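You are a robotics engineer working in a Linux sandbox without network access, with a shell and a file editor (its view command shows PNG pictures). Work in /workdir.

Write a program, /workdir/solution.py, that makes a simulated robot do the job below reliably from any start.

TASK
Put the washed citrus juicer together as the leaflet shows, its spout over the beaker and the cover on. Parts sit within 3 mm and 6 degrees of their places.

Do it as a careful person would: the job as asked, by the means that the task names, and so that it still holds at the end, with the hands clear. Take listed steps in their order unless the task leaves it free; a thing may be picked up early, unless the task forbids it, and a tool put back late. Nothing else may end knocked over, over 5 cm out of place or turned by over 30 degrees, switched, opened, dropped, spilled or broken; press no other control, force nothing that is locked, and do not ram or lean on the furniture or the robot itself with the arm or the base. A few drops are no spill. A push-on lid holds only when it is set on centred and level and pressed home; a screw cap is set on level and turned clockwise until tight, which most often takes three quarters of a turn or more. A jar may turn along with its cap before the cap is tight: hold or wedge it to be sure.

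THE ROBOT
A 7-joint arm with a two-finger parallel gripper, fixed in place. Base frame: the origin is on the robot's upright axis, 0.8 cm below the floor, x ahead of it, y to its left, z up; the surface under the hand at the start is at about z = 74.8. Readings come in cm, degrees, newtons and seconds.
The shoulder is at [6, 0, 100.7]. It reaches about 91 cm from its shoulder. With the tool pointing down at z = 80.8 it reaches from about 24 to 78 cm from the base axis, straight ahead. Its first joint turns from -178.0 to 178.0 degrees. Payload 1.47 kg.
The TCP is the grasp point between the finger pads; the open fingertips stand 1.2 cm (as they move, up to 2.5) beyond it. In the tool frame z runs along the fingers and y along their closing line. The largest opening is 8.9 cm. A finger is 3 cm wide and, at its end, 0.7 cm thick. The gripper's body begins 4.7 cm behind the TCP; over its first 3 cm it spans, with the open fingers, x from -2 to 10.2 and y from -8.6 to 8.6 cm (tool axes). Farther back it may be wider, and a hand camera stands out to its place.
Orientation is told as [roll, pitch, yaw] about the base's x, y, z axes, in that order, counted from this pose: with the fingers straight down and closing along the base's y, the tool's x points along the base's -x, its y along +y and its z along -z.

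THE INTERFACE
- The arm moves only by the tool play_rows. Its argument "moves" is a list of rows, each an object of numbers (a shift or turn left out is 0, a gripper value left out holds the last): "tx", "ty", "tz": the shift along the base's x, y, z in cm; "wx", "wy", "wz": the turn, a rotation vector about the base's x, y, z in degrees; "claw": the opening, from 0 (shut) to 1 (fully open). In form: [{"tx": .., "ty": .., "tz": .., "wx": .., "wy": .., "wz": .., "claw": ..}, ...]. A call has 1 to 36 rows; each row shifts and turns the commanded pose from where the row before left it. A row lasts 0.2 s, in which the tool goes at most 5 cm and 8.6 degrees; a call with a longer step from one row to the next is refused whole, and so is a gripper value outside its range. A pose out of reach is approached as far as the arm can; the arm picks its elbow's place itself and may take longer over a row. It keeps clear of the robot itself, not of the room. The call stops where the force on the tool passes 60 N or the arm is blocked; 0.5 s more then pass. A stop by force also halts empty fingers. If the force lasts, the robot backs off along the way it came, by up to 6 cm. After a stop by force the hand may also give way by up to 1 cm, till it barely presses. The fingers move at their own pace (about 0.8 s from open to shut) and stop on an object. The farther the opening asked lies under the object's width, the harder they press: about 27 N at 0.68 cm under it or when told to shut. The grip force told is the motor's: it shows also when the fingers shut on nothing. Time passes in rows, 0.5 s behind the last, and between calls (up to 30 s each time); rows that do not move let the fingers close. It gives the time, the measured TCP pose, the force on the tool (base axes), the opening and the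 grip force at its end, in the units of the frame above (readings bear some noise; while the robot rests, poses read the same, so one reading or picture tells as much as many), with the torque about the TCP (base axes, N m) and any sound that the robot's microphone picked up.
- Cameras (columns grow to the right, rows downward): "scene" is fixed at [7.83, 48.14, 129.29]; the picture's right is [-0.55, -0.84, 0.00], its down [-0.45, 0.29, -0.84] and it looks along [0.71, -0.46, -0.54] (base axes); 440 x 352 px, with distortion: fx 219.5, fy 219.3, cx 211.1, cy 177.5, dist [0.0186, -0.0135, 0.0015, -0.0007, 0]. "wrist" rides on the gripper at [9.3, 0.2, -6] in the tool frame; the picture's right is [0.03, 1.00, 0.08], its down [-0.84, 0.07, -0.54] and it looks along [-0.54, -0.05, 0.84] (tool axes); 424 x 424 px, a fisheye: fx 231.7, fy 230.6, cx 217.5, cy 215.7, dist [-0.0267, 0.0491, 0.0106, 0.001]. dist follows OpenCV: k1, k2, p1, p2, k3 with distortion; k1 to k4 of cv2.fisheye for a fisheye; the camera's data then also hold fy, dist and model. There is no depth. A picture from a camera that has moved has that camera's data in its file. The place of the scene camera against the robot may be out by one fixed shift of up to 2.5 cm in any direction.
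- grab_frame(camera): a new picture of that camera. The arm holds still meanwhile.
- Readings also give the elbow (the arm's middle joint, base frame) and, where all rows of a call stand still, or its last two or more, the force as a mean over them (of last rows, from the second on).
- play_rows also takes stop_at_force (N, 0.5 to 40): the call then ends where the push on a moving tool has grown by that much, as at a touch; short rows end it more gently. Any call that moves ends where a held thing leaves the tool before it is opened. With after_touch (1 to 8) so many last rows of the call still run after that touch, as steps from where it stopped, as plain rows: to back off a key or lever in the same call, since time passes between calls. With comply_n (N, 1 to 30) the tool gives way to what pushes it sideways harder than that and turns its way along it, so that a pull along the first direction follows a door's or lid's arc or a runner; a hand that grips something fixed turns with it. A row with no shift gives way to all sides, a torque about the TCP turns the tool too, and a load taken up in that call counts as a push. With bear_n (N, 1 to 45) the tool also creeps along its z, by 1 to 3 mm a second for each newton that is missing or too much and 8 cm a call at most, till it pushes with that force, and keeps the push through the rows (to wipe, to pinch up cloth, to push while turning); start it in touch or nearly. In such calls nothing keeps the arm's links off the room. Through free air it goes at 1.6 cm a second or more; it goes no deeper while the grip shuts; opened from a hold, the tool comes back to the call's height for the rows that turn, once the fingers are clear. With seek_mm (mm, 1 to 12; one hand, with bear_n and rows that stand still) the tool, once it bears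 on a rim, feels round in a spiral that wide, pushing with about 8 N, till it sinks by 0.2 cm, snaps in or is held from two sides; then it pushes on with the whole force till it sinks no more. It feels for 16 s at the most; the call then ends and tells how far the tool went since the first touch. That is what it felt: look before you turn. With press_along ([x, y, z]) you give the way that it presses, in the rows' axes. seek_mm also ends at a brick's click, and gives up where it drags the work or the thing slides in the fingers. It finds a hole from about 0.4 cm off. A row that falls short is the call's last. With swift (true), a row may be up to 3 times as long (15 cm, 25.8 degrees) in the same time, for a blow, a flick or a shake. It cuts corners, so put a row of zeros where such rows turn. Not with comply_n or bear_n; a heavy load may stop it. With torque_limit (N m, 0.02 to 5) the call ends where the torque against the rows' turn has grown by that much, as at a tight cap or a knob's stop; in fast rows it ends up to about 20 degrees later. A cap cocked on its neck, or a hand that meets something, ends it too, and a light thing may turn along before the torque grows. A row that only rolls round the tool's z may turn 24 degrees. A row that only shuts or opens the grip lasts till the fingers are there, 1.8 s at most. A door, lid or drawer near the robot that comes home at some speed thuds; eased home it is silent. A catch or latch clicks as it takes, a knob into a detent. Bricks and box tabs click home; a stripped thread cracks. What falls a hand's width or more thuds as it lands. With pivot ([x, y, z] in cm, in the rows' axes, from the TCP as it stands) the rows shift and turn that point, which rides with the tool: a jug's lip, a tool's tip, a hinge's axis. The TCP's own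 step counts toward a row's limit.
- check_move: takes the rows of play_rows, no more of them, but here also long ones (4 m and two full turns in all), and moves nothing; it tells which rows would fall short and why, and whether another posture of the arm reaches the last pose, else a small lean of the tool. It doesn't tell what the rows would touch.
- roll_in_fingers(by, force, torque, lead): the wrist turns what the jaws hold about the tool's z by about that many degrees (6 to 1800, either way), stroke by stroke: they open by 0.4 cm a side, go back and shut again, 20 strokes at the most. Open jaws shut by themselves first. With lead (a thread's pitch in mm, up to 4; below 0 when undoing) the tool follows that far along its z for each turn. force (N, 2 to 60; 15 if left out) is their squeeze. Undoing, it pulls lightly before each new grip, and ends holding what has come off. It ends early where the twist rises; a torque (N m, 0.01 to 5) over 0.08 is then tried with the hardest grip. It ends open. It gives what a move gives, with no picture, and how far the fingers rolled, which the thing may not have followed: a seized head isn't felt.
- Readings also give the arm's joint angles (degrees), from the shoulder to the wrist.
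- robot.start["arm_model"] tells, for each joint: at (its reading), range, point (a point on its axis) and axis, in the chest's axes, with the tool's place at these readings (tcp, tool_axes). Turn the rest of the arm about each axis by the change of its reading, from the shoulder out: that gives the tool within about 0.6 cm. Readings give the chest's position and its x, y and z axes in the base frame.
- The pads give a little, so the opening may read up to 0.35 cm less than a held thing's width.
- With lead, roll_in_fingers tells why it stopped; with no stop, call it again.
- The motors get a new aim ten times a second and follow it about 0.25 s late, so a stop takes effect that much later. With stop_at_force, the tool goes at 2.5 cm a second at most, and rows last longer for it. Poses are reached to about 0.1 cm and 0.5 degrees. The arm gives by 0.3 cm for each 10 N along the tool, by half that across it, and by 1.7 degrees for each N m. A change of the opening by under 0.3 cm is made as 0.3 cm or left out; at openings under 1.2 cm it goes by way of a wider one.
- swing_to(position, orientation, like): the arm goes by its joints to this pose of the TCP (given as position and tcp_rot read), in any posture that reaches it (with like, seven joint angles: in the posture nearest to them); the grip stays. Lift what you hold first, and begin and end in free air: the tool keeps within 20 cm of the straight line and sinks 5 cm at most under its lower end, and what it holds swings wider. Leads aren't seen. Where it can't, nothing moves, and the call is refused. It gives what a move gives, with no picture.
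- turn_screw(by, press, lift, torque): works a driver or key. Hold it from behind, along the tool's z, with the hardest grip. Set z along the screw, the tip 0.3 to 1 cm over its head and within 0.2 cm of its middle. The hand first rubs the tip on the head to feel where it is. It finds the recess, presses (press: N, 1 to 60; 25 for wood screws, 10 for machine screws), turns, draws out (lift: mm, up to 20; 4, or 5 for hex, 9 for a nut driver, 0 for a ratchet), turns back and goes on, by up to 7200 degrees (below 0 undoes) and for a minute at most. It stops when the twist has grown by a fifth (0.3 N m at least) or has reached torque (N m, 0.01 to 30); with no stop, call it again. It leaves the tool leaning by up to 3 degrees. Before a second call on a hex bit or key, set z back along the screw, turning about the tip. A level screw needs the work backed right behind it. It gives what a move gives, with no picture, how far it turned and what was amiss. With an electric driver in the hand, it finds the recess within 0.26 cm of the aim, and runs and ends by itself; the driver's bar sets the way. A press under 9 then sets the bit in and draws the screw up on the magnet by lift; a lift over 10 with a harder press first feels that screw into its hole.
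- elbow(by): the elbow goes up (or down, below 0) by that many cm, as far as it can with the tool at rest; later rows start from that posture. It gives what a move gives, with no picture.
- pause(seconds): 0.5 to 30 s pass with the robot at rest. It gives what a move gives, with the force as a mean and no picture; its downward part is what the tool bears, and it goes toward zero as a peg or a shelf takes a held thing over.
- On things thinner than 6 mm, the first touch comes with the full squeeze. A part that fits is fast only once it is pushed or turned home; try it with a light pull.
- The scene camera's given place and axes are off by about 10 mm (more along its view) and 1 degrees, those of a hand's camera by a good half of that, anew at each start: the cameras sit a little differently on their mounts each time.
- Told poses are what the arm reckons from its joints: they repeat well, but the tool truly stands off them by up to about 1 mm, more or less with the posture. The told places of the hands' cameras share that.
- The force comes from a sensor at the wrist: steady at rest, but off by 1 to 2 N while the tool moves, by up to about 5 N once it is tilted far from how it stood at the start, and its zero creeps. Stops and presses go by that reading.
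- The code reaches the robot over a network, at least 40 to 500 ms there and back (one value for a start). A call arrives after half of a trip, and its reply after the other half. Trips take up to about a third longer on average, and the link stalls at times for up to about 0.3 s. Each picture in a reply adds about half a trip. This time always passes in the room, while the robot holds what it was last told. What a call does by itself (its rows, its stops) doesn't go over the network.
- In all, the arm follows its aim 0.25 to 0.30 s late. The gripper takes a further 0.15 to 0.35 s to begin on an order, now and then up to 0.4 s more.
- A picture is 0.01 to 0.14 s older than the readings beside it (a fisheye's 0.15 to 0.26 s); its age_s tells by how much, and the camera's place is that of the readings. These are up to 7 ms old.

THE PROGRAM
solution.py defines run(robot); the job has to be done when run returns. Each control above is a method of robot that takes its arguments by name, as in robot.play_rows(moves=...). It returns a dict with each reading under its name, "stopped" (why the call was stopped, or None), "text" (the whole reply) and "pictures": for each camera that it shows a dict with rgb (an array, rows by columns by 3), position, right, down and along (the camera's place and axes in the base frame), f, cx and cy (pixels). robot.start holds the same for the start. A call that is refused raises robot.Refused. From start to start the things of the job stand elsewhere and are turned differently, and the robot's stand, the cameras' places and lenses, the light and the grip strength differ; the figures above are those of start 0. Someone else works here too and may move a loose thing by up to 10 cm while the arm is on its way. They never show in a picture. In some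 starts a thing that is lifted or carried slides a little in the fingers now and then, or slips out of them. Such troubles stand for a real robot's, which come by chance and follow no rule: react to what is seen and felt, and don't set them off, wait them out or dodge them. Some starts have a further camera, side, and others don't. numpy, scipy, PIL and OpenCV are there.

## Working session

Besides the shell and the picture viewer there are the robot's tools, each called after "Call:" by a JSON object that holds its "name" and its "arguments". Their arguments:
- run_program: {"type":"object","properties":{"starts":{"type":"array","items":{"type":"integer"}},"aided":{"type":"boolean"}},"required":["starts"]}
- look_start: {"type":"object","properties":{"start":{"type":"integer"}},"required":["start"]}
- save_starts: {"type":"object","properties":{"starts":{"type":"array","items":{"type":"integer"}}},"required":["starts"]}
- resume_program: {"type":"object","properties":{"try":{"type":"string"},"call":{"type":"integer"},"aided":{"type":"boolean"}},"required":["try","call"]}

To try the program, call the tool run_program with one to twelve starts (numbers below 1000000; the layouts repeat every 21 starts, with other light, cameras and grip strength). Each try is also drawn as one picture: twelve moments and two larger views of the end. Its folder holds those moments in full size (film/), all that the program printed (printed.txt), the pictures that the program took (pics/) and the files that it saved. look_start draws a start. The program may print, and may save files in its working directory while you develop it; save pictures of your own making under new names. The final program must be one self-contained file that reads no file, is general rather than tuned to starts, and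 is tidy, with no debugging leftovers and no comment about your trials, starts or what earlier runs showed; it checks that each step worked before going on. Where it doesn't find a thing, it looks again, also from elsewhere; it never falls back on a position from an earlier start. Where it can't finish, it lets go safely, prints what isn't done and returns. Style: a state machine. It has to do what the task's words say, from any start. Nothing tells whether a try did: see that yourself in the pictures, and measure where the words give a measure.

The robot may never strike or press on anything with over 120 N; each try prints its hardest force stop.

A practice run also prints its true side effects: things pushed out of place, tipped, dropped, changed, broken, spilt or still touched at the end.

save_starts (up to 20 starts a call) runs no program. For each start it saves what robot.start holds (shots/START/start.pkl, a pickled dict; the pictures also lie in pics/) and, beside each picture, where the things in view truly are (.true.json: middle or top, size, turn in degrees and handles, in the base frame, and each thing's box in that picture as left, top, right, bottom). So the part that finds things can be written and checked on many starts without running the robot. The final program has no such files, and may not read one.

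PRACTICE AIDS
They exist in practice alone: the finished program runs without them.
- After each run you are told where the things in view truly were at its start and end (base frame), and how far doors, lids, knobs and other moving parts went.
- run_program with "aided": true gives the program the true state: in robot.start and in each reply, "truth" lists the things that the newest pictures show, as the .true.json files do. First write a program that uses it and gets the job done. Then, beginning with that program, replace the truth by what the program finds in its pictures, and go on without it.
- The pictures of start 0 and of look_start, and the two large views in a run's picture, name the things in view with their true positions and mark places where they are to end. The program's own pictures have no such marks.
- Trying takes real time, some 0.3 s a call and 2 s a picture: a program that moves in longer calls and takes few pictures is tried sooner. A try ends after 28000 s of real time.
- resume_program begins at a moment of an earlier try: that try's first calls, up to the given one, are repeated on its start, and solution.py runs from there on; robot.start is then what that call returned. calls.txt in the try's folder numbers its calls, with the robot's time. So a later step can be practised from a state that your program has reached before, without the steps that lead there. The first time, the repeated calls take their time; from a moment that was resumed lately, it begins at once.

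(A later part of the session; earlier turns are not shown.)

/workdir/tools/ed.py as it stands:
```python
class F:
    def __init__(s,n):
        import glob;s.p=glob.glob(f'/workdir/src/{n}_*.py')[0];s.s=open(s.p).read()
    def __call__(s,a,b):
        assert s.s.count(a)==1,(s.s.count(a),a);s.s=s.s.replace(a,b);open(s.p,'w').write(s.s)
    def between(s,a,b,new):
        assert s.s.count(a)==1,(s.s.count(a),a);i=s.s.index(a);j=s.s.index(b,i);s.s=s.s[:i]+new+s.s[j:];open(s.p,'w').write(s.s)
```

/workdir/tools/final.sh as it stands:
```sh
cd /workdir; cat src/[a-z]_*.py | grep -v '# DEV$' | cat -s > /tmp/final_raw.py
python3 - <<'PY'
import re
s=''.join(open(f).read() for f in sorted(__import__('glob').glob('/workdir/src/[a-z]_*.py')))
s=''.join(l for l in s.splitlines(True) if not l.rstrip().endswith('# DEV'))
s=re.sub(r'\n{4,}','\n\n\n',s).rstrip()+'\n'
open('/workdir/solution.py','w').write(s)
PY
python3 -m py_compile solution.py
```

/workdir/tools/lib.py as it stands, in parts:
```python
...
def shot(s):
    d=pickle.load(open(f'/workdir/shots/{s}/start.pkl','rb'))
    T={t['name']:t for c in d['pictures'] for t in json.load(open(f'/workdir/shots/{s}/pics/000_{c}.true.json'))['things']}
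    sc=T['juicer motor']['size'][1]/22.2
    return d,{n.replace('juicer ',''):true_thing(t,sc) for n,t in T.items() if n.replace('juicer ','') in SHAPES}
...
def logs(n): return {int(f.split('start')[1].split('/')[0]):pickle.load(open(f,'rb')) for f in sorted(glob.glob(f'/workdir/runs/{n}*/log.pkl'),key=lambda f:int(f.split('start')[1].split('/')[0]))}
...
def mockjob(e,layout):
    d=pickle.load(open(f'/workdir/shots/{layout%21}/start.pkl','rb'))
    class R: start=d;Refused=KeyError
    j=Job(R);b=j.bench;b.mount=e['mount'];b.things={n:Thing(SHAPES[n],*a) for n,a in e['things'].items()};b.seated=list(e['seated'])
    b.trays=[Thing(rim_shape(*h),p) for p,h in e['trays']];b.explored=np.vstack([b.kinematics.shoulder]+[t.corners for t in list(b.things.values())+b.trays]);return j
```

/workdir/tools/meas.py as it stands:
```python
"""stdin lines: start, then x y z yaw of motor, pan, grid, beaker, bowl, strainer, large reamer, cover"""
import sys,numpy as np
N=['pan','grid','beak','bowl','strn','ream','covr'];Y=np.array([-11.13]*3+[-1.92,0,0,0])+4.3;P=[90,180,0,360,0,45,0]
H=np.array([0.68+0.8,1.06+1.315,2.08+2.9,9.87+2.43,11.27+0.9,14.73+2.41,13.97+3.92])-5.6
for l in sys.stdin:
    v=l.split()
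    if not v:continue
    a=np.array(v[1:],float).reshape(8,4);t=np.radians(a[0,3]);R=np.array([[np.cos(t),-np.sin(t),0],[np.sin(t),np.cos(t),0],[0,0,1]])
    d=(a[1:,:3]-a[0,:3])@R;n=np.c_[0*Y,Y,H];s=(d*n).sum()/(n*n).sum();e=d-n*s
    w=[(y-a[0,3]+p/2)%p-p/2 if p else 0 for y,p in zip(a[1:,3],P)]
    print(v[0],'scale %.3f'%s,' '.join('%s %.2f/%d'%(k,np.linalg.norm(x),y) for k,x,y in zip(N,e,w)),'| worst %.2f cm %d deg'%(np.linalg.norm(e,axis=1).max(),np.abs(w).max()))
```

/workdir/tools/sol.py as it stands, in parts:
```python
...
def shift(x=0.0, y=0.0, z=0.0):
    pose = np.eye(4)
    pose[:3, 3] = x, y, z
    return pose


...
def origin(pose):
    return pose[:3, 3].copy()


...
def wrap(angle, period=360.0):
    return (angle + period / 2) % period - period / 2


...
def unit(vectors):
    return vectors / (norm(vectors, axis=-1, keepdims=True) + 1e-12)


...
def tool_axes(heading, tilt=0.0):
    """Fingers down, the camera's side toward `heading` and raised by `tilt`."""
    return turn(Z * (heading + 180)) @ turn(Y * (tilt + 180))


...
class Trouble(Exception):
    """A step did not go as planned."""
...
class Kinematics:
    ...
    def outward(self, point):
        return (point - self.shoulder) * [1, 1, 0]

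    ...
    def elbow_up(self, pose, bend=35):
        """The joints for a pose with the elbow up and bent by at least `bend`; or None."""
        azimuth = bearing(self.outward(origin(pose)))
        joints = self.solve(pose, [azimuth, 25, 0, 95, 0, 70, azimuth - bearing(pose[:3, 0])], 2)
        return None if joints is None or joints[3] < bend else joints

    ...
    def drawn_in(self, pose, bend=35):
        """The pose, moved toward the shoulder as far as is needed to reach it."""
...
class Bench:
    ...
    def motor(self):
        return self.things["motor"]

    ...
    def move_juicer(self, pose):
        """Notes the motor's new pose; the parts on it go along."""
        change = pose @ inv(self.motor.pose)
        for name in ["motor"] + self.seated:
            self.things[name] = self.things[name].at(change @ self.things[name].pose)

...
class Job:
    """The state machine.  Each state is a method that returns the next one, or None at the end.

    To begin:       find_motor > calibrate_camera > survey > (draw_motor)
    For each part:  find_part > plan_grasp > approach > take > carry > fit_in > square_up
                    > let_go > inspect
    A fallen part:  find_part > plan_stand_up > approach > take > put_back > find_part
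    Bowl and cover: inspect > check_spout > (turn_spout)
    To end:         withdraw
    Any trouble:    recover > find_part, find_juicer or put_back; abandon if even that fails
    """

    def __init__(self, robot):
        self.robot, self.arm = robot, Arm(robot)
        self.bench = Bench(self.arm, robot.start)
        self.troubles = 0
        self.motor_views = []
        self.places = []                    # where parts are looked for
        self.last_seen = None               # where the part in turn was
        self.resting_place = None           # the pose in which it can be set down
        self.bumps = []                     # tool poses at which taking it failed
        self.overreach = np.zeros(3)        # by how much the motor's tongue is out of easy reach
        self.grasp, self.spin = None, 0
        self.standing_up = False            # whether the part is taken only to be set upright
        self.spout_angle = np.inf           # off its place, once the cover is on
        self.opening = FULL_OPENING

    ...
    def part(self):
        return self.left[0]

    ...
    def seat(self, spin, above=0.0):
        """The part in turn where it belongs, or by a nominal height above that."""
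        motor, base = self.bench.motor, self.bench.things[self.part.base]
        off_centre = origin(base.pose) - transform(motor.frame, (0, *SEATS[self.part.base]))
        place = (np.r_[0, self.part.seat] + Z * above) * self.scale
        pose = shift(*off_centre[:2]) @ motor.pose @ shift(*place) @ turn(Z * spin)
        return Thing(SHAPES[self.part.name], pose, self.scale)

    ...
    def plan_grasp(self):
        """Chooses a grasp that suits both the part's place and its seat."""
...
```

```bash
cd /workdir/tools && sed -i 's/^H=np.array.*/H=np.array([-4.02,-3.14,-0.5,6.7,6.6,11.6,12.4])/; s/\[-11.13\]\*3+\[-1.92,0,0,0\]/[-11.13]*3+[-1.92,0,0,0]/' meas.py && python3 meas.py <<'EOF'
53 55.0 -4.1 78.7 -53 49.5 -8.2 74.7 126 49.7 -8.2 75.5 126 49.6 -8.2 78.2 0 57.0 -2.6 85.4 -51 58.5 -1.4 85.3 0 58.5 -1.5 90.3 -53 58.4 -1.4 91.1 0
54 51.8 44.4 79.6 -19 49.5 37.8 75.6 -109 49.4 37.8 76.4 -20 49.4 37.8 79.1 0 52.5 46.6 86.5 -19 53.1 48.5 86.4 0 53.3 48.5 91.4 71 53.2 48.5 92.2 0
55 56.2 -8.3 79.4 78 63.6 -10.0 75.0 -13 63.6 -10.0 76.0 -103 63.6 -10.0 78.8 0 53.7 -7.8 86.7 77 51.6 -7.4 86.6 0 51.5 -7.3 92.0 -103 51.6 -7.4 92.9 0
56 63.9 0.8 80.1 128 69.6 5.3 75.9 38 69.6 5.2 76.8 128 69.5 5.4 79.6 0 61.8 -0.6 87.2 129 60.3 -1.8 87.1 0 60.3 -1.9 92.3 38 60.3 -1.9 93.2 0
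57 39.6 36.8 78.6 -73 33.2 34.7 74.6 107 33.1 34.7 75.5 -73 33.0 34.7 78.1 0 41.8 37.5 85.3 -72 43.7 38.1 85.2 0 43.7 38.1 90.2 108 43.7 38.1 91.0 0
58 67.0 6.2 79.4 19 69.4 -0.8 75.1 -71 69.4 -0.8 76.0 19 69.4 -0.8 78.8 0 66.2 8.8 86.6 18 65.5 10.8 86.4 0 65.6 10.7 91.8 18 65.5 10.6 92.6 0
59 63.5 -4.2 79.2 -13 61.8 -11.0 75.1 -13 61.8 -11.0 76.0 -12 61.9 -11.0 78.7 0 64.0 -1.7 86.1 -13 64.4 0.2 86.0 0 64.4 0.1 91.2 167 64.4 0.3 92.0 0
60 54.8 -2.9 80.0 180 55.0 4.0 76.1 -90 55.0 4.0 76.9 180 55.1 4.0 79.5 0 54.9 -5.2 86.7 179 54.9 -7.1 86.6 0 54.9 -7.1 91.5 0 54.9 -7.1 92.3 0
61 54.3 -5.1 79.8 -48 49.0 -9.9 75.6 -138 48.9 -9.9 76.5 132 48.9 -9.9 79.3 0 56.1 -3.4 86.9 -47 57.6 -2.0 86.8 0 57.7 -2.0 92.0 -138 57.6 -2.0 92.9 0
62 61.4 -1.7 80.6 109 68.2 0.6 76.5 -71 68.1 0.6 77.3 -71 68.2 0.6 80.1 0 59.1 -2.4 87.6 109 57.2 -3.1 87.5 0 57.2 -3.2 92.6 64 57.2 -3.1 93.5 0
68 52.7 5.7 79.0 174 53.3 12.5 75.0 -96 53.4 12.4 75.9 174 53.3 12.4 78.5 0 52.4 3.4 85.7 174 52.2 1.5 85.6 0 52.3 1.4 90.6 -95 52.2 1.4 91.4 0
71 54.7 45.1 80.3 127 60.5 49.5 76.1 37 60.5 49.5 77.0 127 60.5 49.4 79.8 0 52.6 43.7 87.4 126 51.0 42.5 87.3 0 51.0 42.5 92.5 -144 51.0 42.5 93.4 0
EOF
cd ../runs; awk '{printf "%s", ($4=="grab_frame"? "["$1"] ": $4=="swing_to"? "S": $4=="pause"? "":"r")}' 045_start61/calls.txt; echo; echo; awk '{printf "%s", ($4=="grab_frame"? "["$1"] ": $4=="swing_to"? "S": $4=="pause"? "":"r")}' 045_start62/calls.txt; echo; awk 'NF>4' 045_start61/calls.txt | grep -v "as much as" | cut -c1-250 | head -30
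```

```text
53 scale 1.001 pan 0.05/-1 grid 0.17/-1 beak 0.06/0 bowl 0.12/2 strn 0.13/0 ream 0.07/0 covr 0.12/0 | worst 0.17 cm 2 deg
54 scale 1.019 pan 0.10/0 grid 0.14/-1 beak 0.14/0 bowl 0.15/0 strn 0.15/0 ream 0.09/0 covr 0.06/0 | worst 0.15 cm 1 deg
55 scale 1.095 pan 0.17/-1 grid 0.17/-1 beak 0.18/0 bowl 0.07/-1 strn 0.08/0 ream 0.14/-1 covr 0.11/0 | worst 0.18 cm 1 deg
56 scale 1.055 pan 0.08/0 grid 0.04/0 beak 0.18/0 bowl 0.19/1 strn 0.20/0 ream 0.10/0 covr 0.10/0 | worst 0.20 cm 1 deg
57 scale 0.999 pan 0.17/0 grid 0.11/0 beak 0.13/0 bowl 0.07/1 strn 0.04/0 ream 0.05/1 covr 0.05/0 | worst 0.17 cm 1 deg
58 scale 1.075 pan 0.06/0 grid 0.06/0 beak 0.09/0 bowl 0.18/-1 strn 0.25/0 ream 0.18/-1 covr 0.13/0 | worst 0.25 cm 1 deg
59 scale 1.032 pan 0.14/0 grid 0.14/1 beak 0.07/0 bowl 0.12/0 strn 0.13/0 ream 0.11/0 covr 0.20/0 | worst 0.20 cm 1 deg
60 scale 0.995 pan 0.25/0 grid 0.23/0 beak 0.32/0 bowl 0.13/-1 strn 0.13/0 ream 0.13/0 covr 0.13/0 | worst 0.32 cm 1 deg
61 scale 1.055 pan 0.07/0 grid 0.05/0 beak 0.06/0 bowl 0.08/1 strn 0.10/0 ream 0.08/0 covr 0.10/0 | worst 0.10 cm 1 deg
62 scale 1.040 pan 0.12/0 grid 0.04/0 beak 0.09/0 bowl 0.12/0 strn 0.07/0 ream 0.08/0 covr 0.06/0 | worst 0.12 cm 0 deg
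68 scale 0.997 pan 0.12/0 grid 0.08/0 beak 0.13/0 bowl 0.08/0 strn 0.08/0 ream 0.07/1 covr 0.07/0 | worst 0.13 cm 1 deg
71 scale 1.057 pan 0.08/0 grid 0.07/0 beak 0.06/0 bowl 0.15/-1 strn 0.15/0 ream 0.16/-1 covr 0.15/0 | worst 0.16 cm 1 deg
S[3] S[6] S[9] S[12] S[15] S[18] S[21] S[24] S[27] S[30] rr[34] r[37] rr[41] rr[45] S[48] S[51] S[54] S[57] rr[61] r[64] rr[68] S[71] r[74] rrrrr[81] S[84] rr[88] r[91] rr[95] S[98] r[101] rr[105] rrr[110] S[113] rr[117] r[120] rr[124] S[127] r[130] rr[134] rrr[139] S[142] rr[146] r[149] rrrrrrrrrrrr[163] S[166] r[169] rr[173] rrrrrrr[182] S[185] S[188] rr[192] r[195] rr[199] S[202] r[205] rr[209] rrr[214] S[217] S[220] S[223] rr[227] r[230] rr[234] S[237] r[240] rr[244] rrr[249] S[252] rr[256] r[259] rr[263] S[266] r[269] rr[273] rrr[278] S[281] rr[285] r[288] rr[292] S[295] r[298] rr[302] rrr[307] S[310] rr[314] r[317] rr[321] rrr[326] S[329] S[332] S[335] S[338] rr[342] r[345] rr[349] S[352] r[355] rr[359] rrr[364] S[367] S[370] r

S[3] S[6] S[9] S[12] S[15] S[18] S[21] S[24] S[27] S[30] rr[34] r[37] rr[41] S[44] r[47] rrrrr[54] S[57] rr[61] r[64] rr[68] S[71] r[74] rr[78] rrr[83] S[86] rr[90] r[93] rr[97] S[100] r[103] rr[107] rrr[112] S[115] rr[119] r[122] rrrrrrrrrrrr[136] S[139] r[142] rr[146] rrrrrrr[155] S[158] S[161] rr[165] r[168] rr[172] S[175] r[178] rr[182] rrr[187] S[190] S[193] S[196] rr[200] r[203] rr[207] S[210] r[213] rr[217] rrr[222] S[225] rr[229] r[232] rr[236] S[239] r[242] rr[246] rrr[251] S[254] rr[258] r[261] rr[265] S[268] r[271] rr[275] rrr[280] S[283] rr[287] r[290] rr[294] S[297] r[300] rr[304] rrr[309] S[312] S[315] r
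```

Call:
{"name": "save_starts", "arguments": {"starts": [60,58,56,55,53,54,68,57,59,61,62]}}

```text
shots/60: start.pkl, pics/000_scene.true.json, pics/000_wrist.true.json
shots/58: start.pkl, pics/000_scene.true.json, pics/000_wrist.true.json
shots/56: start.pkl, pics/000_scene.true.json, pics/000_wrist.true.json
shots/55: start.pkl, pics/000_scene.true.json, pics/000_wrist.true.json
shots/53: start.pkl, pics/000_scene.true.json, pics/000_wrist.true.json
shots/54: start.pkl, pics/000_scene.true.json, pics/000_wrist.true.json
shots/68: start.pkl, pics/000_scene.true.json, pics/000_wrist.true.json
shots/57: start.pkl, pics/000_scene.true.json, pics/000_wrist.true.json
shots/59: start.pkl, pics/000_scene.true.json, pics/000_wrist.true.json
shots/61: start.pkl, pics/000_scene.true.json, pics/000_wrist.true.json
shots/62: start.pkl, pics/000_scene.true.json, pics/000_wrist.true.json
```

```bash
cd /workdir/tools && export OMP_NUM_THREADS=1 && python3 fine.py 045 60 58 56 55 53 54 68 57 59 61 62; cd ../runs;  awk '{printf "%s", ($4=="grab_frame"? "["$1"] ": $4=="swing_to"? "S": $4=="pause"? "":"r")}' 045_start60/calls.txt; ls 045_start61/pics/*wrist.png | sed -n '14,17p' ; python3 - <<'EOF'
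import glob,cv2,numpy as np
calls=[int(l.split()[0]) for l in open('045_start61/calls.txt') if 'grab_frame' in l]
F=dict(zip(calls,sorted(glob.glob('045_start61/pics/*wrist.png'))[1:]))
ims=[]
for c in (37,41,51,317,321,332):
    im=cv2.imread(F[c])[::-1,::-1].copy();cv2.putText(im,str(c),(4,20),0,.7,(0,255,255),2);ims.append(im)
cv2.imwrite('/workdir/v/a.png',np.vstack([np.hstack(ims[:3]),np.hstack(ims[3:])]))
EOF
```

```text
60 4 views; motor middle [54.77 -2.9 ] 179.9 drip pan [ 0.   -0.07] 0.07 drip grid [-0.17 -0.13] 0.21 juice beaker [-0.17 -0.06] 0.18
58 9 views; motor middle [67.    6.01] 18.4 drip pan [-0.06 -0.02] 0.06 drip grid [ 0.01 -0.02] 0.02 juice beaker [ 0.05 -0.04] 0.06
56 11 views; motor middle [63.79  0.81] 128.4 drip pan [-0.01 -0.04] 0.05 drip grid [-0.06  0.06] 0.08 juice beaker [0.07 0.03] 0.08
55 8 views; motor middle [56.18 -8.39] 77.5 drip pan [ 0.13 -0.03] 0.13 drip grid [-0.06 -0.06] 0.09 juice beaker [-0.   -0.08] 0.08
53 9 views; motor middle [54.99 -4.08] -53.4 drip pan [-0.17 -0.06] 0.18 drip grid [0.11 0.2 ] 0.22 juice beaker [0.1 0.1] 0.14
54 9 views; motor middle [51.73 44.43] -19.6 drip pan [0.08 0.12] 0.15 drip grid [ 0.01 -0.05] 0.05 juice beaker [-0.05 -0.06] 0.08
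68 6 views; motor middle [52.58  5.49] 174.4 drip pan [-0.15 -0.05] 0.15 drip grid [-0.07  0.04] 0.08 juice beaker [0.02 0.05] 0.05
57 7 views; motor middle [39.69 36.76] -72.5 drip pan [-0.02 -0.01] 0.02 drip grid [-0.    0.08] 0.08 juice beaker [-0.01 -0.05] 0.05
59 7 views; motor middle [63.47 -4.21] -13.4 drip pan [ 0.1 -0.1] 0.14 drip grid [-0.09  0.13] 0.16 juice beaker [0.01 0.08] 0.08
61 7 views; motor middle [54.3  -5.04] -48.2 drip pan [0.07 0.14] 0.16 drip grid [0.03 0.  ] 0.03 juice beaker [-0.   -0.06] 0.06
62 11 views; motor middle [61.42 -1.75] 109.5 drip pan [-0.04 -0.07] 0.08 drip grid [-0.04  0.08] 0.09 juice beaker [-0.04 -0.03] 0.05
S[3] S[6] S[9] S[12] S[15] S[18] S[21] S[24] S[27] S[30] rr[34] r[37] rr[41] S[44] r[47] rrrrr[54] S[57] rr[61] r[64] rr[68] S[71] r[74] rr[78] rr[82] rrr[87] S[90] rr[94] S[97] S[100] S[103] S[106] S[109] S[112] S[115] S[118] S[121] S[124] rr[128] r[131] rr[135] S[138] r[141] rr[145] rrr[150] S[153] rr[157] r[160] rrrrrrrrrrrr[174] S[177] r[180] rr[184] rr[188] rrrrrrr[197] S[200] S[203] rr[207] r[210] rr[214] S[217] r[220] rr[224] rrr[229] S[232] S[235] S[238] rr[242] r[245] rr[249] S[252] r[255] rr[259] rrr[264] S[267] rr[271] r[274] rr[278] S[281] r[284] rr[288] rrr[293] S[296] rr[300] r[303] rr[307] S[310] r[313] rr[317] rrr[322] S[325] rr[329] r[332] rr[336] S[339] r[342] rr[346] rrr[351] S[354] S[357] r045_start61/pics/052_wrist.png
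045_start61/pics/057_wrist.png
045_start61/pics/061_wrist.png
045_start61/pics/064_wrist.png
```

View /workdir/v/a.png

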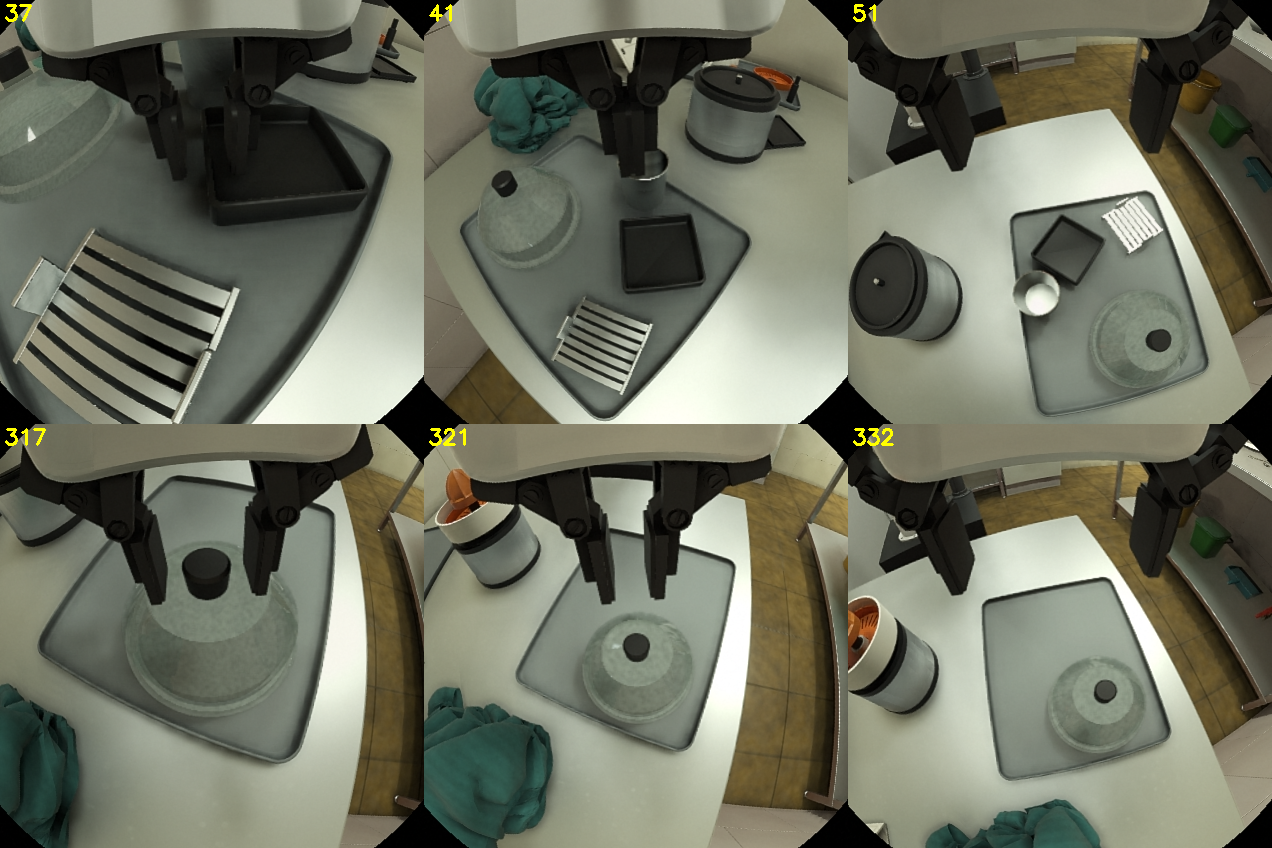

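```bash
cd /workdir/tools && export OMP_NUM_THREADS=1 && for r in 042_start155 042_start176; do sed -n '/STATE draw_motor/,/STATE find_part/p' ../runs/$r/trace.txt | grep -v "off\|pic" | cut -c1-220 | sed -n '5,9p;$!{h;d}'; done; python3 - <<'EOF'
from lib import *
for r in ('042','040','035','034'):
  for s,L in logs(r).items():
    a=L[0]['truth'].get('juicer motor');b=L[-1]['truth']['juicer motor']
    d=norm(np.subtract(a['centre'],b['centre']))
    e=next(e for e in L if e['tag'].split()[1:2] and e['tag'].split()[1] in('draw_motor','approach'))
    j=mockjob(e,s);o=shift(*origin(j.seat(0,10).pose))@tool_axes(0);k=j.bench.kinematics
    if d>.25 or k.elbow_up(o,55) is None:print(r,s,s%21,'moved %.2f'%d,'turn',wrap(b['yaw']-a['yaw']),'overreach',[round(norm(origin(o)-origin(k.drawn_in(o,b))),2) for b in (35,44,55)])
EOF
sed -n 28,42p ../runs/045_start71/calls.txt | tr '\n' ';'; echo; sed -n 28,42p ../runs/043_start50/calls.txt | tr '\n' ';'
```

```text
      #32 play_ t64 [52.71, 43.83, 87.59] [0.0, 0.0, -144.1] F [0.0, 0.0, 0.0] T [0.01, 0.01, 0.01] w 2.35 0.0 q [42, 38, 1, 78, -1, 64, 8]  
      #33 play_ t65 [52.75, 43.78, 87.59] [0.0, 0.0, -144.2] F [1.1, -1.1, -0.1] T [0.04, 0.05, -0.01] w 0.79 27.7 q [42, 38, 1, 78, -1, 64, 8]  
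      #34 play_ t71 [49.65, 41.33, 88.17] [-0.2, 1.2, -143.9] F [8.3, 8.3, -0.6] T [0.21, -0.23, 0.11] w 0.79 27.8 q [42, 29, 2, 93, -1, 58, 8]  
      #35 play_ t76 [50.82, 42.32, 87.6] [0.0, 1.5, -143.4] F [-0.2, -0.3, 2.5] T [0.06, -0.01, 0.04] w 0.79 28.3 q [42, 32, 2, 88, -1, 58, 8]  
      #36 play_ t77 [50.88, 42.27, 87.53] [0.0, 1.5, -143.4] F [0.1, -0.1, -0.1] T [0.03, 0.01, 0.01] w 2.35 0.0 q [42, 32, 2, 89, -1, 58, 8]  
      #32 play_ t63 [52.72, 43.63, 87.53] [0.0, 0.2, -144.3] F [0.1, 0.3, -0.2] T [-0.04, 0.0, 0.01] w 2.28 0.0 q [42, 38, 1, 79, -1, 63, 8]  
      #33 play_ t64 [52.71, 43.64, 87.54] [0.0, 0.2, -144.3] F [-0.1, 0.5, -0.1] T [-0.07, 0.01, 0.01] w 0.79 28.2 q [42, 38, 1, 79, -1, 63, 8]  
      #34 play_ t70 [49.34, 40.67, 87.65] [0.0, 0.3, -144.3] F [2.5, 2.3, -5.5] T [-0.01, -0.06, 0.0] w 0.79 27.8 q [42, 28, 2, 94, -1, 58, 8]  
      #35 play_ t75 [49.34, 40.67, 87.65] [0.0, 0.2, -144.3] F [0.1, 0.1, -0.1] T [0.0, 0.01, -0.02] w 0.79 28.5 q [42, 29, 2, 94, -1, 58, 8]  
      #36 play_ t76 [49.34, 40.67, 87.65] [0.0, 0.2, -144.3] F [0.1, 0.1, -0.3] T [-0.01, 0.0, 0.01] w 2.35 0.1 q [42, 29, 2, 94, -1, 58, 8]  
042 155 8 moved 2.30 turn 1.0 overreach [np.float64(5.0), np.float64(6.0), np.float64(7.0)]
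042 176 8 moved 4.46 turn 0.0 overreach [np.float64(5.0), np.float64(5.0), np.float64(7.0)]
040 155 8 moved 2.08 turn 1.0 overreach [np.float64(5.0), np.float64(6.0), np.float64(7.0)]
040 157 10 moved 0.41 turn -1.0 overreach [np.float64(0.0), np.float64(0.0), np.float64(0.0)]
28 61.4 s swing_to;29 62.6 s pause;30 62.8 s grab_frame;31 65.5 s play_rows;32 68.4 s play_rows;33 70.0 s play_rows;34 75.9 s play_rows;35 80.6 s play_rows;36 82.0 s play_rows;37 83.3 s play_rows;38 85.1 s play_rows;39 88.2 s swing_to;40 89.4 s pause;41 89.6 s grab_frame;42 92.7 s swing_to;
28 60.6 s swing_to;29 61.8 s pause;30 62.0 s grab_frame;31 63.9 s play_rows;32 66.8 s play_rows;33 68.4 s play_rows;34 74.3 s play_rows;35 79.0 s play_rows;36 80.3 s play_rows;37 81.6 s play_rows;38 83.6 s play_rows;39 86.7 s swing_to;40 87.9 s pause;41 88.1 s grab_frame;42 91.2 s swing_to;Traceback (most recent call last):
  File "<stdin>", line 7, in <module>
  File "/workdir/tools/lib.py", line 56, in mockjob
    b.trays=[Thing(rim_shape(*h),p) for p,h in e['trays']];b.explored=np.vstack([b.kinematics.shoulder]+[t.corners for t in list(b.things.values())+b.trays]);return j
                                               ~^^^^^^^^^
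KeyError: 'trays'
```

```bash
cd /workdir/tools && export OMP_NUM_THREADS=1 && cat > /tmp/e44.py <<'EOF'
from ed import F
f=F('d')
f('''        arrived = not reply.get("stopped") and "out of reach" not in reply.get("text", "")
''','''        fell_short = "out of reach" in reply.get("text", "")
        self.hindrance = reply.get("stopped") or ("out of reach" if fell_short else None)
        arrived = self.hindrance is None
''')
f=F('e')
f('''raise Trouble("the hand was stopped on its way up")''','''raise Trouble(f"the way up ended early: {self.arm.hindrance}")''')
f('''raise Trouble("the hand was stopped as it tilted")''','''raise Trouble(f"the tilt ended early: {self.arm.hindrance}")''')
f('''raise Trouble("the hand was stopped on its way across")''','''raise Trouble(f"the way across ended early: {self.arm.hindrance}")''')
f=F('f')
f('''raise Trouble(f"the {part.name} met something on its way down")''','''raise Trouble(f"the way down with the {part.name} ended early: {self.arm.hindrance}")''')
f('LONGEST_DRAW = 4.5','LONGEST_DRAW = 4.2')
EOF
PYTHONPATH=. python3 /tmp/e44.py; python3 - <<'EOF'
from lib import *
import sol
L=logs('042')[155]
for out in (0,.5,1,2.3):
  for n in ('drip pan','drip grid','juice beaker'):
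    e=next(e for e in L if e['tag'].endswith('approach '+n));j=mockjob(e,155);b=j.bench
    b.explored=mockjob(next(e for e in L if 'draw_motor' in e['tag']),155).bench.explored
    b.move_juicer(shift(*unit(b.kinematics.outward(b.motor.middle))*out)@b.motor.pose)
    sol.trace=lambda *a,**k:print(out,*a)
    try:j.plan_grasp()
    except Trouble as t:print(out,t)
EOF
```

```text
0 plan drip pan 16.6 tilt 10 width 0.3 1.7
0 plan drip grid 9.3 tilt 10 width 7.4 8.9
0 plan juice beaker 5.2 tilt 20 width 5.5 7.5
0.5 plan drip pan 16.9 tilt 10 width 0.3 1.7
0.5 plan drip grid 9.6 tilt 10 width 7.4 8.9
0.5 plan juice beaker 5.3 tilt 20 width 5.5 7.5
1 plan drip pan 17.5 tilt 10 width 0.3 2.3
1 plan drip grid 15.5 tilt 20 width 0.3 2.3
1 plan juice beaker 5.5 tilt 20 width 5.5 7.5
2.3 there is no way to take the drip pan
2.3 plan drip grid 15.9 tilt 20 width 0.3 2.3
2.3 plan juice beaker 5.9 tilt 20 width 5.5 7.5
```

```bash
cd /workdir && python3 - <<'EOF'
import sys;sys.path.insert(0,'tools')
from ed import F
F('f')('''f"the way down with the {part.name} ended early: {self.arm.hindrance}"''','''f"the {part.name}'s way down ended early: {self.arm.hindrance}"''')
EOF
sh tools/final.sh && awk 'length>100' solution.py; cp -r src src_046; md5sum solution.py; python3 -c "print([(s,s%21) for s in (1016,2003,3010,4027,5044,6061,7078,8095,9112,10129,11146,12163)])"
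```

```text
25b7c529076b87616296d8d8adbcaddc  solution.py
[(1016, 8), (2003, 8), (3010, 7), (4027, 16), (5044, 4), (6061, 13), (7078, 1), (8095, 10), (9112, 19), (10129, 7), (11146, 16), (12163, 4)]
```

Call:
{"name": "run_program", "arguments": {"starts": [1016,2004,3010,4027,5044,6061,7078,8095,9112,10130,11147,12165]}}

```text
start 1016: the program ran to its end; ended at 639 s after 345 calls; force stops 0; side effects: none; picture: runs/047_start1016/film.png
truly, at the start (base frame, cm): juicer motor middle [56.4, 46.4, 80.3], turned 126.0 degrees; drip pan middle [37.3, 52.8, 75.7], turned 22.0 degrees; drip grid middle [30.8, 60.4, 76.2], turned 31.0 degrees; juice beaker middle [46.4, 55.5, 77.9], turned -67.0 degrees; drive shaft middle [61.0, 16.7, 78.4], turned -56.0 degrees; juice bowl middle [40.3, 68.9, 77.4], turned -94.0 degrees; pulp strainer middle [75.6, 9.5, 75.8], turned 135.0 degrees; small reamer middle [66.5, 20.7, 76.6], turned 7.0 degrees; large reamer middle [69.2, 26.3, 77.4], turned -51.0 degrees; dust cover middle [82.0, 22.9, 79.0], turned -131.0 degrees
truly, at the end (base frame, cm): juicer motor middle [53.4, 43.9, 80.3], turned 127.0 degrees; drip pan middle [59.2, 48.4, 76.1], turned 37.0 degrees; drip grid middle [59.2, 48.5, 77.0], turned 127.0 degrees; juice beaker middle [59.1, 48.4, 79.8], turned -91.0 degrees; juice bowl middle [51.3, 42.6, 87.4], turned 126.0 degrees; pulp strainer middle [49.6, 41.4, 87.3], turned 111.0 degrees; large reamer middle [49.7, 41.4, 92.5], turned -144.0 degrees; dust cover middle [49.6, 41.4, 93.4], turned -95.0 degrees; parts tray middle [38.9, 62.8, 75.1], turned -46.0 degrees
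find_motor: the motor is not to be seen
The juicer is put together.

start 2004: the program ran to its end; ended at 611 s after 337 calls; force stops 0; side effects: none; picture: runs/047_start2004/film.png
truly, at the start (base frame, cm): juicer motor middle [62.4, 2.7, 79.8], turned 121.0 degrees; drip pan middle [58.7, 38.9, 75.1], turned -108.0 degrees; drip grid middle [58.3, 28.1, 75.6], turned -130.0 degrees; juice beaker middle [68.4, 25.6, 77.3], turned -136.0 degrees; drive shaft middle [52.5, -14.5, 77.8], turned 11.0 degrees; juice bowl middle [75.7, 34.0, 76.8], turned -120.0 degrees; pulp strainer middle [53.4, -29.1, 75.2], turned -69.0 degrees; small reamer middle [58.4, -14.8, 76.0], turned -155.0 degrees; large reamer middle [65.9, -20.4, 76.8], turned -8.0 degrees; dust cover middle [69.0, -33.3, 78.5], turned 37.0 degrees
truly, at the end (base frame, cm): juicer motor middle [62.4, 2.7, 79.8], turned 121.0 degrees; drip pan middle [68.6, 6.3, 75.5], turned 31.0 degrees; drip grid middle [68.6, 6.4, 76.4], turned -60.0 degrees; juice beaker middle [68.6, 6.4, 79.2], turned -135.0 degrees; juice bowl middle [60.3, 1.5, 86.9], turned 120.0 degrees; pulp strainer middle [58.5, 0.5, 86.7], turned -37.0 degrees; large reamer middle [58.5, 0.4, 92.0], turned -59.0 degrees; dust cover middle [58.5, 0.5, 92.9], turned 10.0 degrees; teal t-shirt middle [94.8, 19.3, 78.2], its own corners (two of the hem, then the upper outer ends) [[85.4, 19.4, 74.4], [96.1, 21.0, 74.0], [85.4, 7.4, 75.0], [88.7, 26.0, 74.0]], the middle of its top edge [105.5, 14.7, 74.3], 12% lying open; parts tray middle [68.4, 32.0, 74.5], turned -98.0 degrees
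take: the drip grid is not where it was
The juicer is put together.

start 3010: the program ran to its end; ended at 626 s after 352 calls; force stops 0; side effects: none; picture: runs/047_start3010/film.png
truly, at the start (base frame, cm): juicer motor middle [49.0, -15.9, 80.2], turned 29.0 degrees; drip pan middle [54.1, 17.5, 75.9], turned 175.0 degrees; drip grid middle [52.9, 7.0, 76.4], turned 67.0 degrees; juice beaker middle [59.7, -44.6, 78.0], turned -142.0 degrees; drive shaft middle [46.0, -42.5, 78.4], turned -160.0 degrees; juice bowl middle [66.5, 17.2, 77.5], turned -11.0 degrees; pulp strainer middle [49.0, -56.5, 76.0], turned -37.0 degrees; small reamer middle [52.4, -43.4, 76.8], turned 57.0 degrees; large reamer middle [61.8, 5.2, 77.5], turned 52.0 degrees; dust cover middle [64.2, -56.3, 79.0], turned 108.0 degrees; parts tray middle [57.6, -51.0, 75.4], turned -88.0 degrees
truly, at the end (base frame, cm): juicer motor middle [49.0, -15.9, 80.2], turned 29.0 degrees; drip pan middle [52.2, -21.8, 76.3], turned 119.0 degrees; drip grid middle [52.2, -21.8, 77.1], turned 29.0 degrees; juice beaker middle [52.2, -21.8, 79.7], turned -170.0 degrees; juice bowl middle [47.9, -13.7, 86.9], turned 29.0 degrees; pulp strainer middle [47.0, -12.1, 86.8], turned -38.0 degrees; large reamer middle [47.0, -12.1, 91.7], turned -62.0 degrees; dust cover middle [47.0, -12.1, 92.5], turned 135.0 degrees
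carry: the way up ended early: stopped in row 5: the held thing left the tool; the commanded pose is now the measured one
The juicer is put together.

start 4027: the program ran to its end; ended at 672 s after 324 calls; force stops 0; side effects: none; picture: runs/047_start4027/film.png
truly, at the start (base frame, cm): juicer motor middle [67.0, 6.2, 79.4], turned 19.0 degrees; drip pan middle [50.8, 39.1, 74.7], turned 13.0 degrees; drip grid middle [54.4, 27.5, 75.2], turned -143.0 degrees; juice beaker middle [63.9, 26.7, 76.9], turned 89.0 degrees; drive shaft middle [50.8, -15.9, 77.4], turned 125.0 degrees; juice bowl middle [64.3, 42.1, 76.4], turned 83.0 degrees; pulp strainer middle [54.6, -29.1, 74.8], turned 25.0 degrees; small reamer middle [55.1, -17.6, 75.6], turned 60.0 degrees; large reamer middle [66.7, -15.0, 76.4], turned -15.0 degrees; dust cover middle [69.5, -29.1, 78.1], turned 104.0 degrees
truly, at the end (base frame, cm): juicer motor middle [66.9, 6.1, 79.4], turned 18.0 degrees; drip pan middle [69.2, -0.9, 75.1], turned -72.0 degrees; drip grid middle [69.2, -0.9, 76.0], turned 18.0 degrees; juice beaker middle [69.1, -0.9, 78.8], turned -43.0 degrees; juice bowl middle [66.0, 8.7, 86.6], turned 17.0 degrees; pulp strainer middle [65.3, 10.7, 86.4], turned 40.0 degrees; large reamer middle [65.5, 10.6, 91.8], turned 17.0 degrees; dust cover middle [65.3, 10.6, 92.6], turned 92.0 degrees; citrus juicer leaflet middle [91.6, -15.7, 86.7], turned -87.0 degrees; parts tray middle [61.6, -24.7, 74.1], turned -85.0 degrees; teal t-shirt middle [89.5, 24.6, 77.8], its own corners (two of the hem, then the upper outer ends) [[80.1, 23.2, 73.9], [90.4, 26.6, 73.6], [82.1, 11.3, 74.6], [82.2, 30.3, 73.5]], the middle of its top edge [100.7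, 21.9, 73.8], 12% lying open
The juicer is put together.

start 5044: the program ran to its end; ended at 559 s after 320 calls; force stops 0; side effects: none; picture: runs/047_start5044/film.png
truly, at the start (base frame, cm): juicer motor middle [55.0, 5.8, 79.2], turned -143.0 degrees; drip pan middle [51.8, 29.5, 74.9], turned 39.0 degrees; drip grid middle [50.7, 39.8, 75.4], turned -51.0 degrees; juice beaker middle [62.1, 24.0, 77.0], turned 16.0 degrees; drive shaft middle [51.1, -20.2, 77.5], turned -136.0 degrees; juice bowl middle [69.0, -32.8, 76.5], turned -102.0 degrees; pulp strainer middle [54.3, -38.5, 75.0], turned -31.0 degrees; small reamer middle [59.2, -21.4, 75.8], turned 150.0 degrees; large reamer middle [69.5, -22.5, 76.5], turned -15.0 degrees; dust cover middle [65.0, 38.8, 78.1], turned 112.0 degrees; parts tray middle [60.8, 34.1, 74.4], turned -89.0 degrees
truly, at the end (base frame, cm): juicer motor middle [55.0, 5.8, 79.2], turned -143.0 degrees; drip pan middle [51.0, 11.3, 75.3], turned -143.0 degrees; drip grid middle [51.0, 11.3, 76.1], turned 37.0 degrees; juice beaker middle [51.1, 11.2, 78.7], turned -67.0 degrees; juice bowl middle [56.5, 4.0, 85.9], turned -144.0 degrees; pulp strainer middle [57.6, 2.4, 85.9], turned 5.0 degrees; large reamer middle [57.6, 2.4, 90.8], turned 83.0 degrees; dust cover middle [57.6, 2.5, 91.6], turned 152.0 degrees; parts tray middle [60.8, 34.1, 74.4], turned -89.0 degrees
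The juicer is put together.

start 6061: the program ran to its end; ended at 650 s after 325 calls; force stops 0; side effects: none; picture: runs/047_start6061/film.png
truly, at the start (base frame, cm): juicer motor middle [56.2, -8.4, 79.4], turned 78.0 degrees; drip pan middle [58.5, 14.9, 74.6], turned -9.0 degrees; drip grid middle [52.8, 27.9, 75.1], turned -148.0 degrees; juice beaker middle [67.8, 14.4, 76.9], turned -147.0 degrees; drive shaft middle [57.9, -31.3, 77.4], turned -136.0 degrees; juice bowl middle [66.6, 29.8, 76.4], turned 19.0 degrees; pulp strainer middle [60.1, -41.7, 74.7], turned -31.0 degrees; small reamer middle [63.6, -26.5, 75.5], turned -141.0 degrees; large reamer middle [72.5, -27.5, 76.4], turned -164.0 degrees; dust cover middle [74.4, -42.3, 78.1], turned -8.0 degrees
truly, at the end (base frame, cm): juicer motor middle [56.2, -8.4, 79.4], turned 78.0 degrees; drip pan middle [63.6, -10.1, 75.0], turned -12.0 degrees; drip grid middle [63.7, -10.2, 76.0], turned -102.0 degrees; juice beaker middle [63.7, -10.1, 78.8], turned 114.0 degrees; juice bowl middle [53.8, -7.7, 86.7], turned 77.0 degrees; pulp strainer middle [51.7, -7.2, 86.6], turned -46.0 degrees; large reamer middle [51.6, -7.3, 92.0], turned -58.0 degrees; dust cover middle [51.8, -7.2, 92.9], turned 39.0 degrees
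The juicer is put together.

start 7078: the program ran to its end; ended at 608 s after 321 calls; force stops 0; side effects: none; picture: runs/047_start7078/film.png
truly, at the start (base frame, cm): juicer motor middle [56.6, -2.2, 78.8], turned -76.0 degrees; drip pan middle [48.1, 19.0, 74.5], turned -46.0 degrees; drip grid middle [45.3, 30.9, 74.9], turned -174.0 degrees; juice beaker middle [56.8, 16.0, 76.5], turned -93.0 degrees; drive shaft middle [46.1, -28.9, 77.0], turned 133.0 degrees; juice bowl middle [63.5, 27.8, 76.1], turned -156.0 degrees; pulp strainer middle [51.0, -41.8, 74.5], turned -97.0 degrees; small reamer middle [54.4, -29.4, 75.3], turned -124.0 degrees; large reamer middle [64.5, -29.2, 76.1], turned 130.0 degrees; dust cover middle [66.1, -43.8, 77.6], turned -91.0 degrees; parts tray middle [56.5, 24.0, 73.9], turned -85.0 degrees
truly, at the end (base frame, cm): juicer motor middle [56.6, -2.2, 78.8], turned -76.0 degrees; drip pan middle [50.0, -3.8, 74.8], turned -166.0 degrees; drip grid middle [50.1, -3.7, 75.7], turned 104.0 degrees; juice beaker middle [50.0, -3.7, 78.3], turned -108.0 degrees; juice bowl middle [58.9, -1.5, 85.6], turned -75.0 degrees; pulp strainer middle [60.8, -1.0, 85.5], turned -52.0 degrees; large reamer middle [60.8, -1.1, 90.5], turned 105.0 degrees; dust cover middle [60.8, -1.0, 91.3], turned -52.0 degrees; parts tray middle [56.5, 24.0, 73.9], turned -85.0 degrees
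The juicer is put together.

start 8095: the program ran to its end; ended at 645 s after 323 calls; force stops 0; side effects: none; picture: runs/047_start8095/film.png
truly, at the start (base frame, cm): juicer motor middle [66.0, 2.9, 80.1], turned 11.0 degrees; drip pan middle [57.7, 37.4, 75.7], turned -14.0 degrees; drip grid middle [57.6, 24.2, 76.2], turned 83.0 degrees; juice beaker middle [66.5, 24.5, 77.8], turned 35.0 degrees; drive shaft middle [52.1, -18.8, 78.3], turned 66.0 degrees; juice bowl middle [72.4, 36.8, 77.3], turned -144.0 degrees; pulp strainer middle [57.7, -31.3, 75.8], turned 59.0 degrees; small reamer middle [61.3, -21.9, 76.6], turned 67.0 degrees; large reamer middle [71.5, -18.1, 77.3], turned -160.0 degrees; dust cover middle [73.0, -30.2, 78.9], turned -83.0 degrees
truly, at the end (base frame, cm): juicer motor middle [65.9, 2.9, 80.1], turned 11.0 degrees; drip pan middle [67.3, -3.8, 76.0], turned 11.0 degrees; drip grid middle [67.3, -3.7, 76.9], turned 11.0 degrees; juice beaker middle [67.3, -3.8, 79.5], turned -44.0 degrees; juice bowl middle [65.5, 5.4, 86.9], turned 11.0 degrees; pulp strainer middle [65.1, 7.3, 86.8], turned 68.0 degrees; large reamer middle [65.2, 7.2, 91.8], turned -80.0 degrees; dust cover middle [65.2, 7.3, 92.6], turned -43.0 degrees; citrus juicer leaflet middle [92.7, -23.6, 87.7], turned -91.0 degrees; parts tray middle [65.0, -27.7, 75.2], turned -92.0 degrees
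The juicer is put together.

start 9112: the program ran to its end; ended at 674 s after 322 calls; force stops 0; side effects: none; picture: runs/047_start9112/film.png
truly, at the start (base frame, cm): juicer motor middle [54.3, -5.1, 79.8], turned -48.0 degrees; drip pan middle [56.6, 21.7, 75.2], turned 125.0 degrees; drip grid middle [58.1, 33.7, 75.7], turned -172.0 degrees; juice beaker middle [63.5, 16.4, 77.4], turned -67.0 degrees; drive shaft middle [46.2, -28.4, 77.9], turned 74.0 degrees; juice bowl middle [69.3, -38.8, 76.9], turned 173.0 degrees; pulp strainer middle [51.5, -39.6, 75.2], turned -172.0 degrees; small reamer middle [53.6, -26.8, 76.1], turned 25.0 degrees; large reamer middle [62.1, -26.9, 76.9], turned 135.0 degrees; dust cover middle [74.3, 26.7, 78.5], turned -116.0 degrees
truly, at the end (base frame, cm): juicer motor middle [54.2, -5.1, 79.8], turned -49.0 degrees; drip pan middle [48.7, -9.8, 75.6], turned -49.0 degrees; drip grid middle [48.8, -9.7, 76.5], turned 131.0 degrees; juice beaker middle [48.8, -9.8, 79.3], turned -86.0 degrees; juice bowl middle [56.1, -3.2, 86.9], turned -48.0 degrees; pulp strainer middle [57.6, -1.9, 86.8], turned -131.0 degrees; large reamer middle [57.6, -1.9, 92.0], turned -139.0 degrees; dust cover middle [57.6, -2.0, 92.9], turned -135.0 degrees
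The juicer is put together.

start 10130: the program ran to its end; ended at 746 s after 353 calls; force stops 0; side effects: none; picture: runs/047_start10130/film.png
truly, at the start (base frame, cm): juicer motor middle [56.4, 46.4, 80.3], turned 126.0 degrees; drip pan middle [37.3, 52.8, 75.7], turned 22.0 degrees; drip grid middle [30.8, 60.4, 76.2], turned 31.0 degrees; juice beaker middle [46.4, 55.5, 77.9], turned -67.0 degrees; drive shaft middle [61.0, 16.7, 78.4], turned -56.0 degrees; juice bowl middle [40.3, 68.9, 77.4], turned -94.0 degrees; pulp strainer middle [75.6, 9.5, 75.8], turned 135.0 degrees; small reamer middle [66.5, 20.7, 76.6], turned 7.0 degrees; large reamer middle [69.2, 26.3, 77.4], turned -51.0 degrees; dust cover middle [82.0, 22.9, 79.0], turned -131.0 degrees
truly, at the end (base frame, cm): juicer motor middle [53.3, 43.8, 80.3], turned 126.0 degrees; drip pan middle [59.2, 48.0, 76.1], turned 36.0 degrees; drip grid middle [59.2, 47.9, 77.0], turned 126.0 degrees; juice beaker middle [59.1, 48.0, 79.8], turned -92.0 degrees; juice bowl middle [51.1, 42.3, 87.4], turned 126.0 degrees; pulp strainer middle [49.5, 41.2, 87.3], turned 142.0 degrees; large reamer middle [49.5, 41.2, 92.5], turned -145.0 degrees; dust cover middle [49.6, 41.2, 93.4], turned -126.0 degrees; parts tray middle [38.9, 62.8, 75.1], turned -46.0 degrees
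approach: the dust cover is not where it was
The juicer is put together.

start 11147: the program ran to its end; ended at 573 s after 323 calls; force stops 0; side effects: none; picture: runs/047_start11147/film.png
truly, at the start (base frame, cm): juicer motor middle [63.6, -4.3, 79.2], turned -12.0 degrees; drip pan middle [48.5, 30.1, 74.7], turned -4.0 degrees; drip grid middle [46.2, 19.9, 75.2], turned 83.0 degrees; juice beaker middle [55.0, 18.0, 76.8], turned 94.0 degrees; drive shaft middle [53.6, -26.5, 77.3], turned 35.0 degrees; juice bowl middle [72.3, -38.2, 76.4], turned -173.0 degrees; pulp strainer middle [55.6, -43.5, 74.8], turned 143.0 degrees; small reamer middle [59.2, -26.2, 75.6], turned -87.0 degrees; large reamer middle [69.5, -25.9, 76.4], turned 143.0 degrees; dust cover middle [62.8, 29.2, 78.0], turned 65.0 degrees; parts tray middle [57.1, 25.7, 74.1], turned -91.0 degrees
truly, at the end (base frame, cm): juicer motor middle [63.5, -4.4, 79.2], turned -13.0 degrees; drip pan middle [62.1, -11.4, 75.1], turned -13.0 degrees; drip grid middle [62.1, -11.4, 76.0], turned -13.0 degrees; juice beaker middle [62.2, -11.2, 78.7], turned 109.0 degrees; juice bowl middle [64.0, -1.8, 86.1], turned -12.0 degrees; pulp strainer middle [64.4, 0.1, 86.1], turned -141.0 degrees; large reamer middle [64.5, 0.1, 91.2], turned 167.0 degrees; dust cover middle [64.4, 0.1, 92.0], turned 80.0 degrees; citrus juicer leaflet middle [90.4, -26.0, 86.7], turned -85.0 degrees; parts tray middle [64.0, -35.4, 74.1], turned -83.0 degrees
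The juicer is put together.

start 12165: the program ran to its end; ended at 611 s after 320 calls; force stops 0; side effects: none; picture: runs/047_start12165/film.png
truly, at the start (base frame, cm): juicer motor middle [54.9, 1.4, 80.0], turned 45.0 degrees; drip pan middle [58.6, 26.6, 75.6], turned -117.0 degrees; drip grid middle [60.3, 38.1, 76.1], turned 64.0 degrees; juice beaker middle [67.7, 24.4, 77.7], turned -37.0 degrees; drive shaft middle [52.1, -21.9, 78.2], turned 27.0 degrees; juice bowl middle [74.2, 36.4, 77.2], turned 108.0 degrees; pulp strainer middle [53.5, -33.8, 75.6], turned -64.0 degrees; small reamer middle [60.1, -19.2, 76.5], turned -166.0 degrees; large reamer middle [66.0, -20.1, 77.2], turned 95.0 degrees; dust cover middle [67.8, -34.0, 78.8], turned -31.0 degrees
truly, at the end (base frame, cm): juicer motor middle [54.9, 1.4, 80.0], turned 45.0 degrees; drip pan middle [59.8, -3.5, 75.9], turned -135.0 degrees; drip grid middle [59.8, -3.4, 76.8], turned 45.0 degrees; juice beaker middle [59.9, -3.5, 79.5], turned -83.0 degrees; juice bowl middle [53.1, 3.2, 87.0], turned 45.0 degrees; pulp strainer middle [51.7, 4.6, 86.8], turned -45.0 degrees; large reamer middle [51.7, 4.6, 92.0], turned 43.0 degrees; dust cover middle [51.6, 4.7, 92.8], turned -106.0 degrees; parts tray middle [61.0, -28.1, 75.0], turned -93.0 degrees
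The juicer is put together.
```

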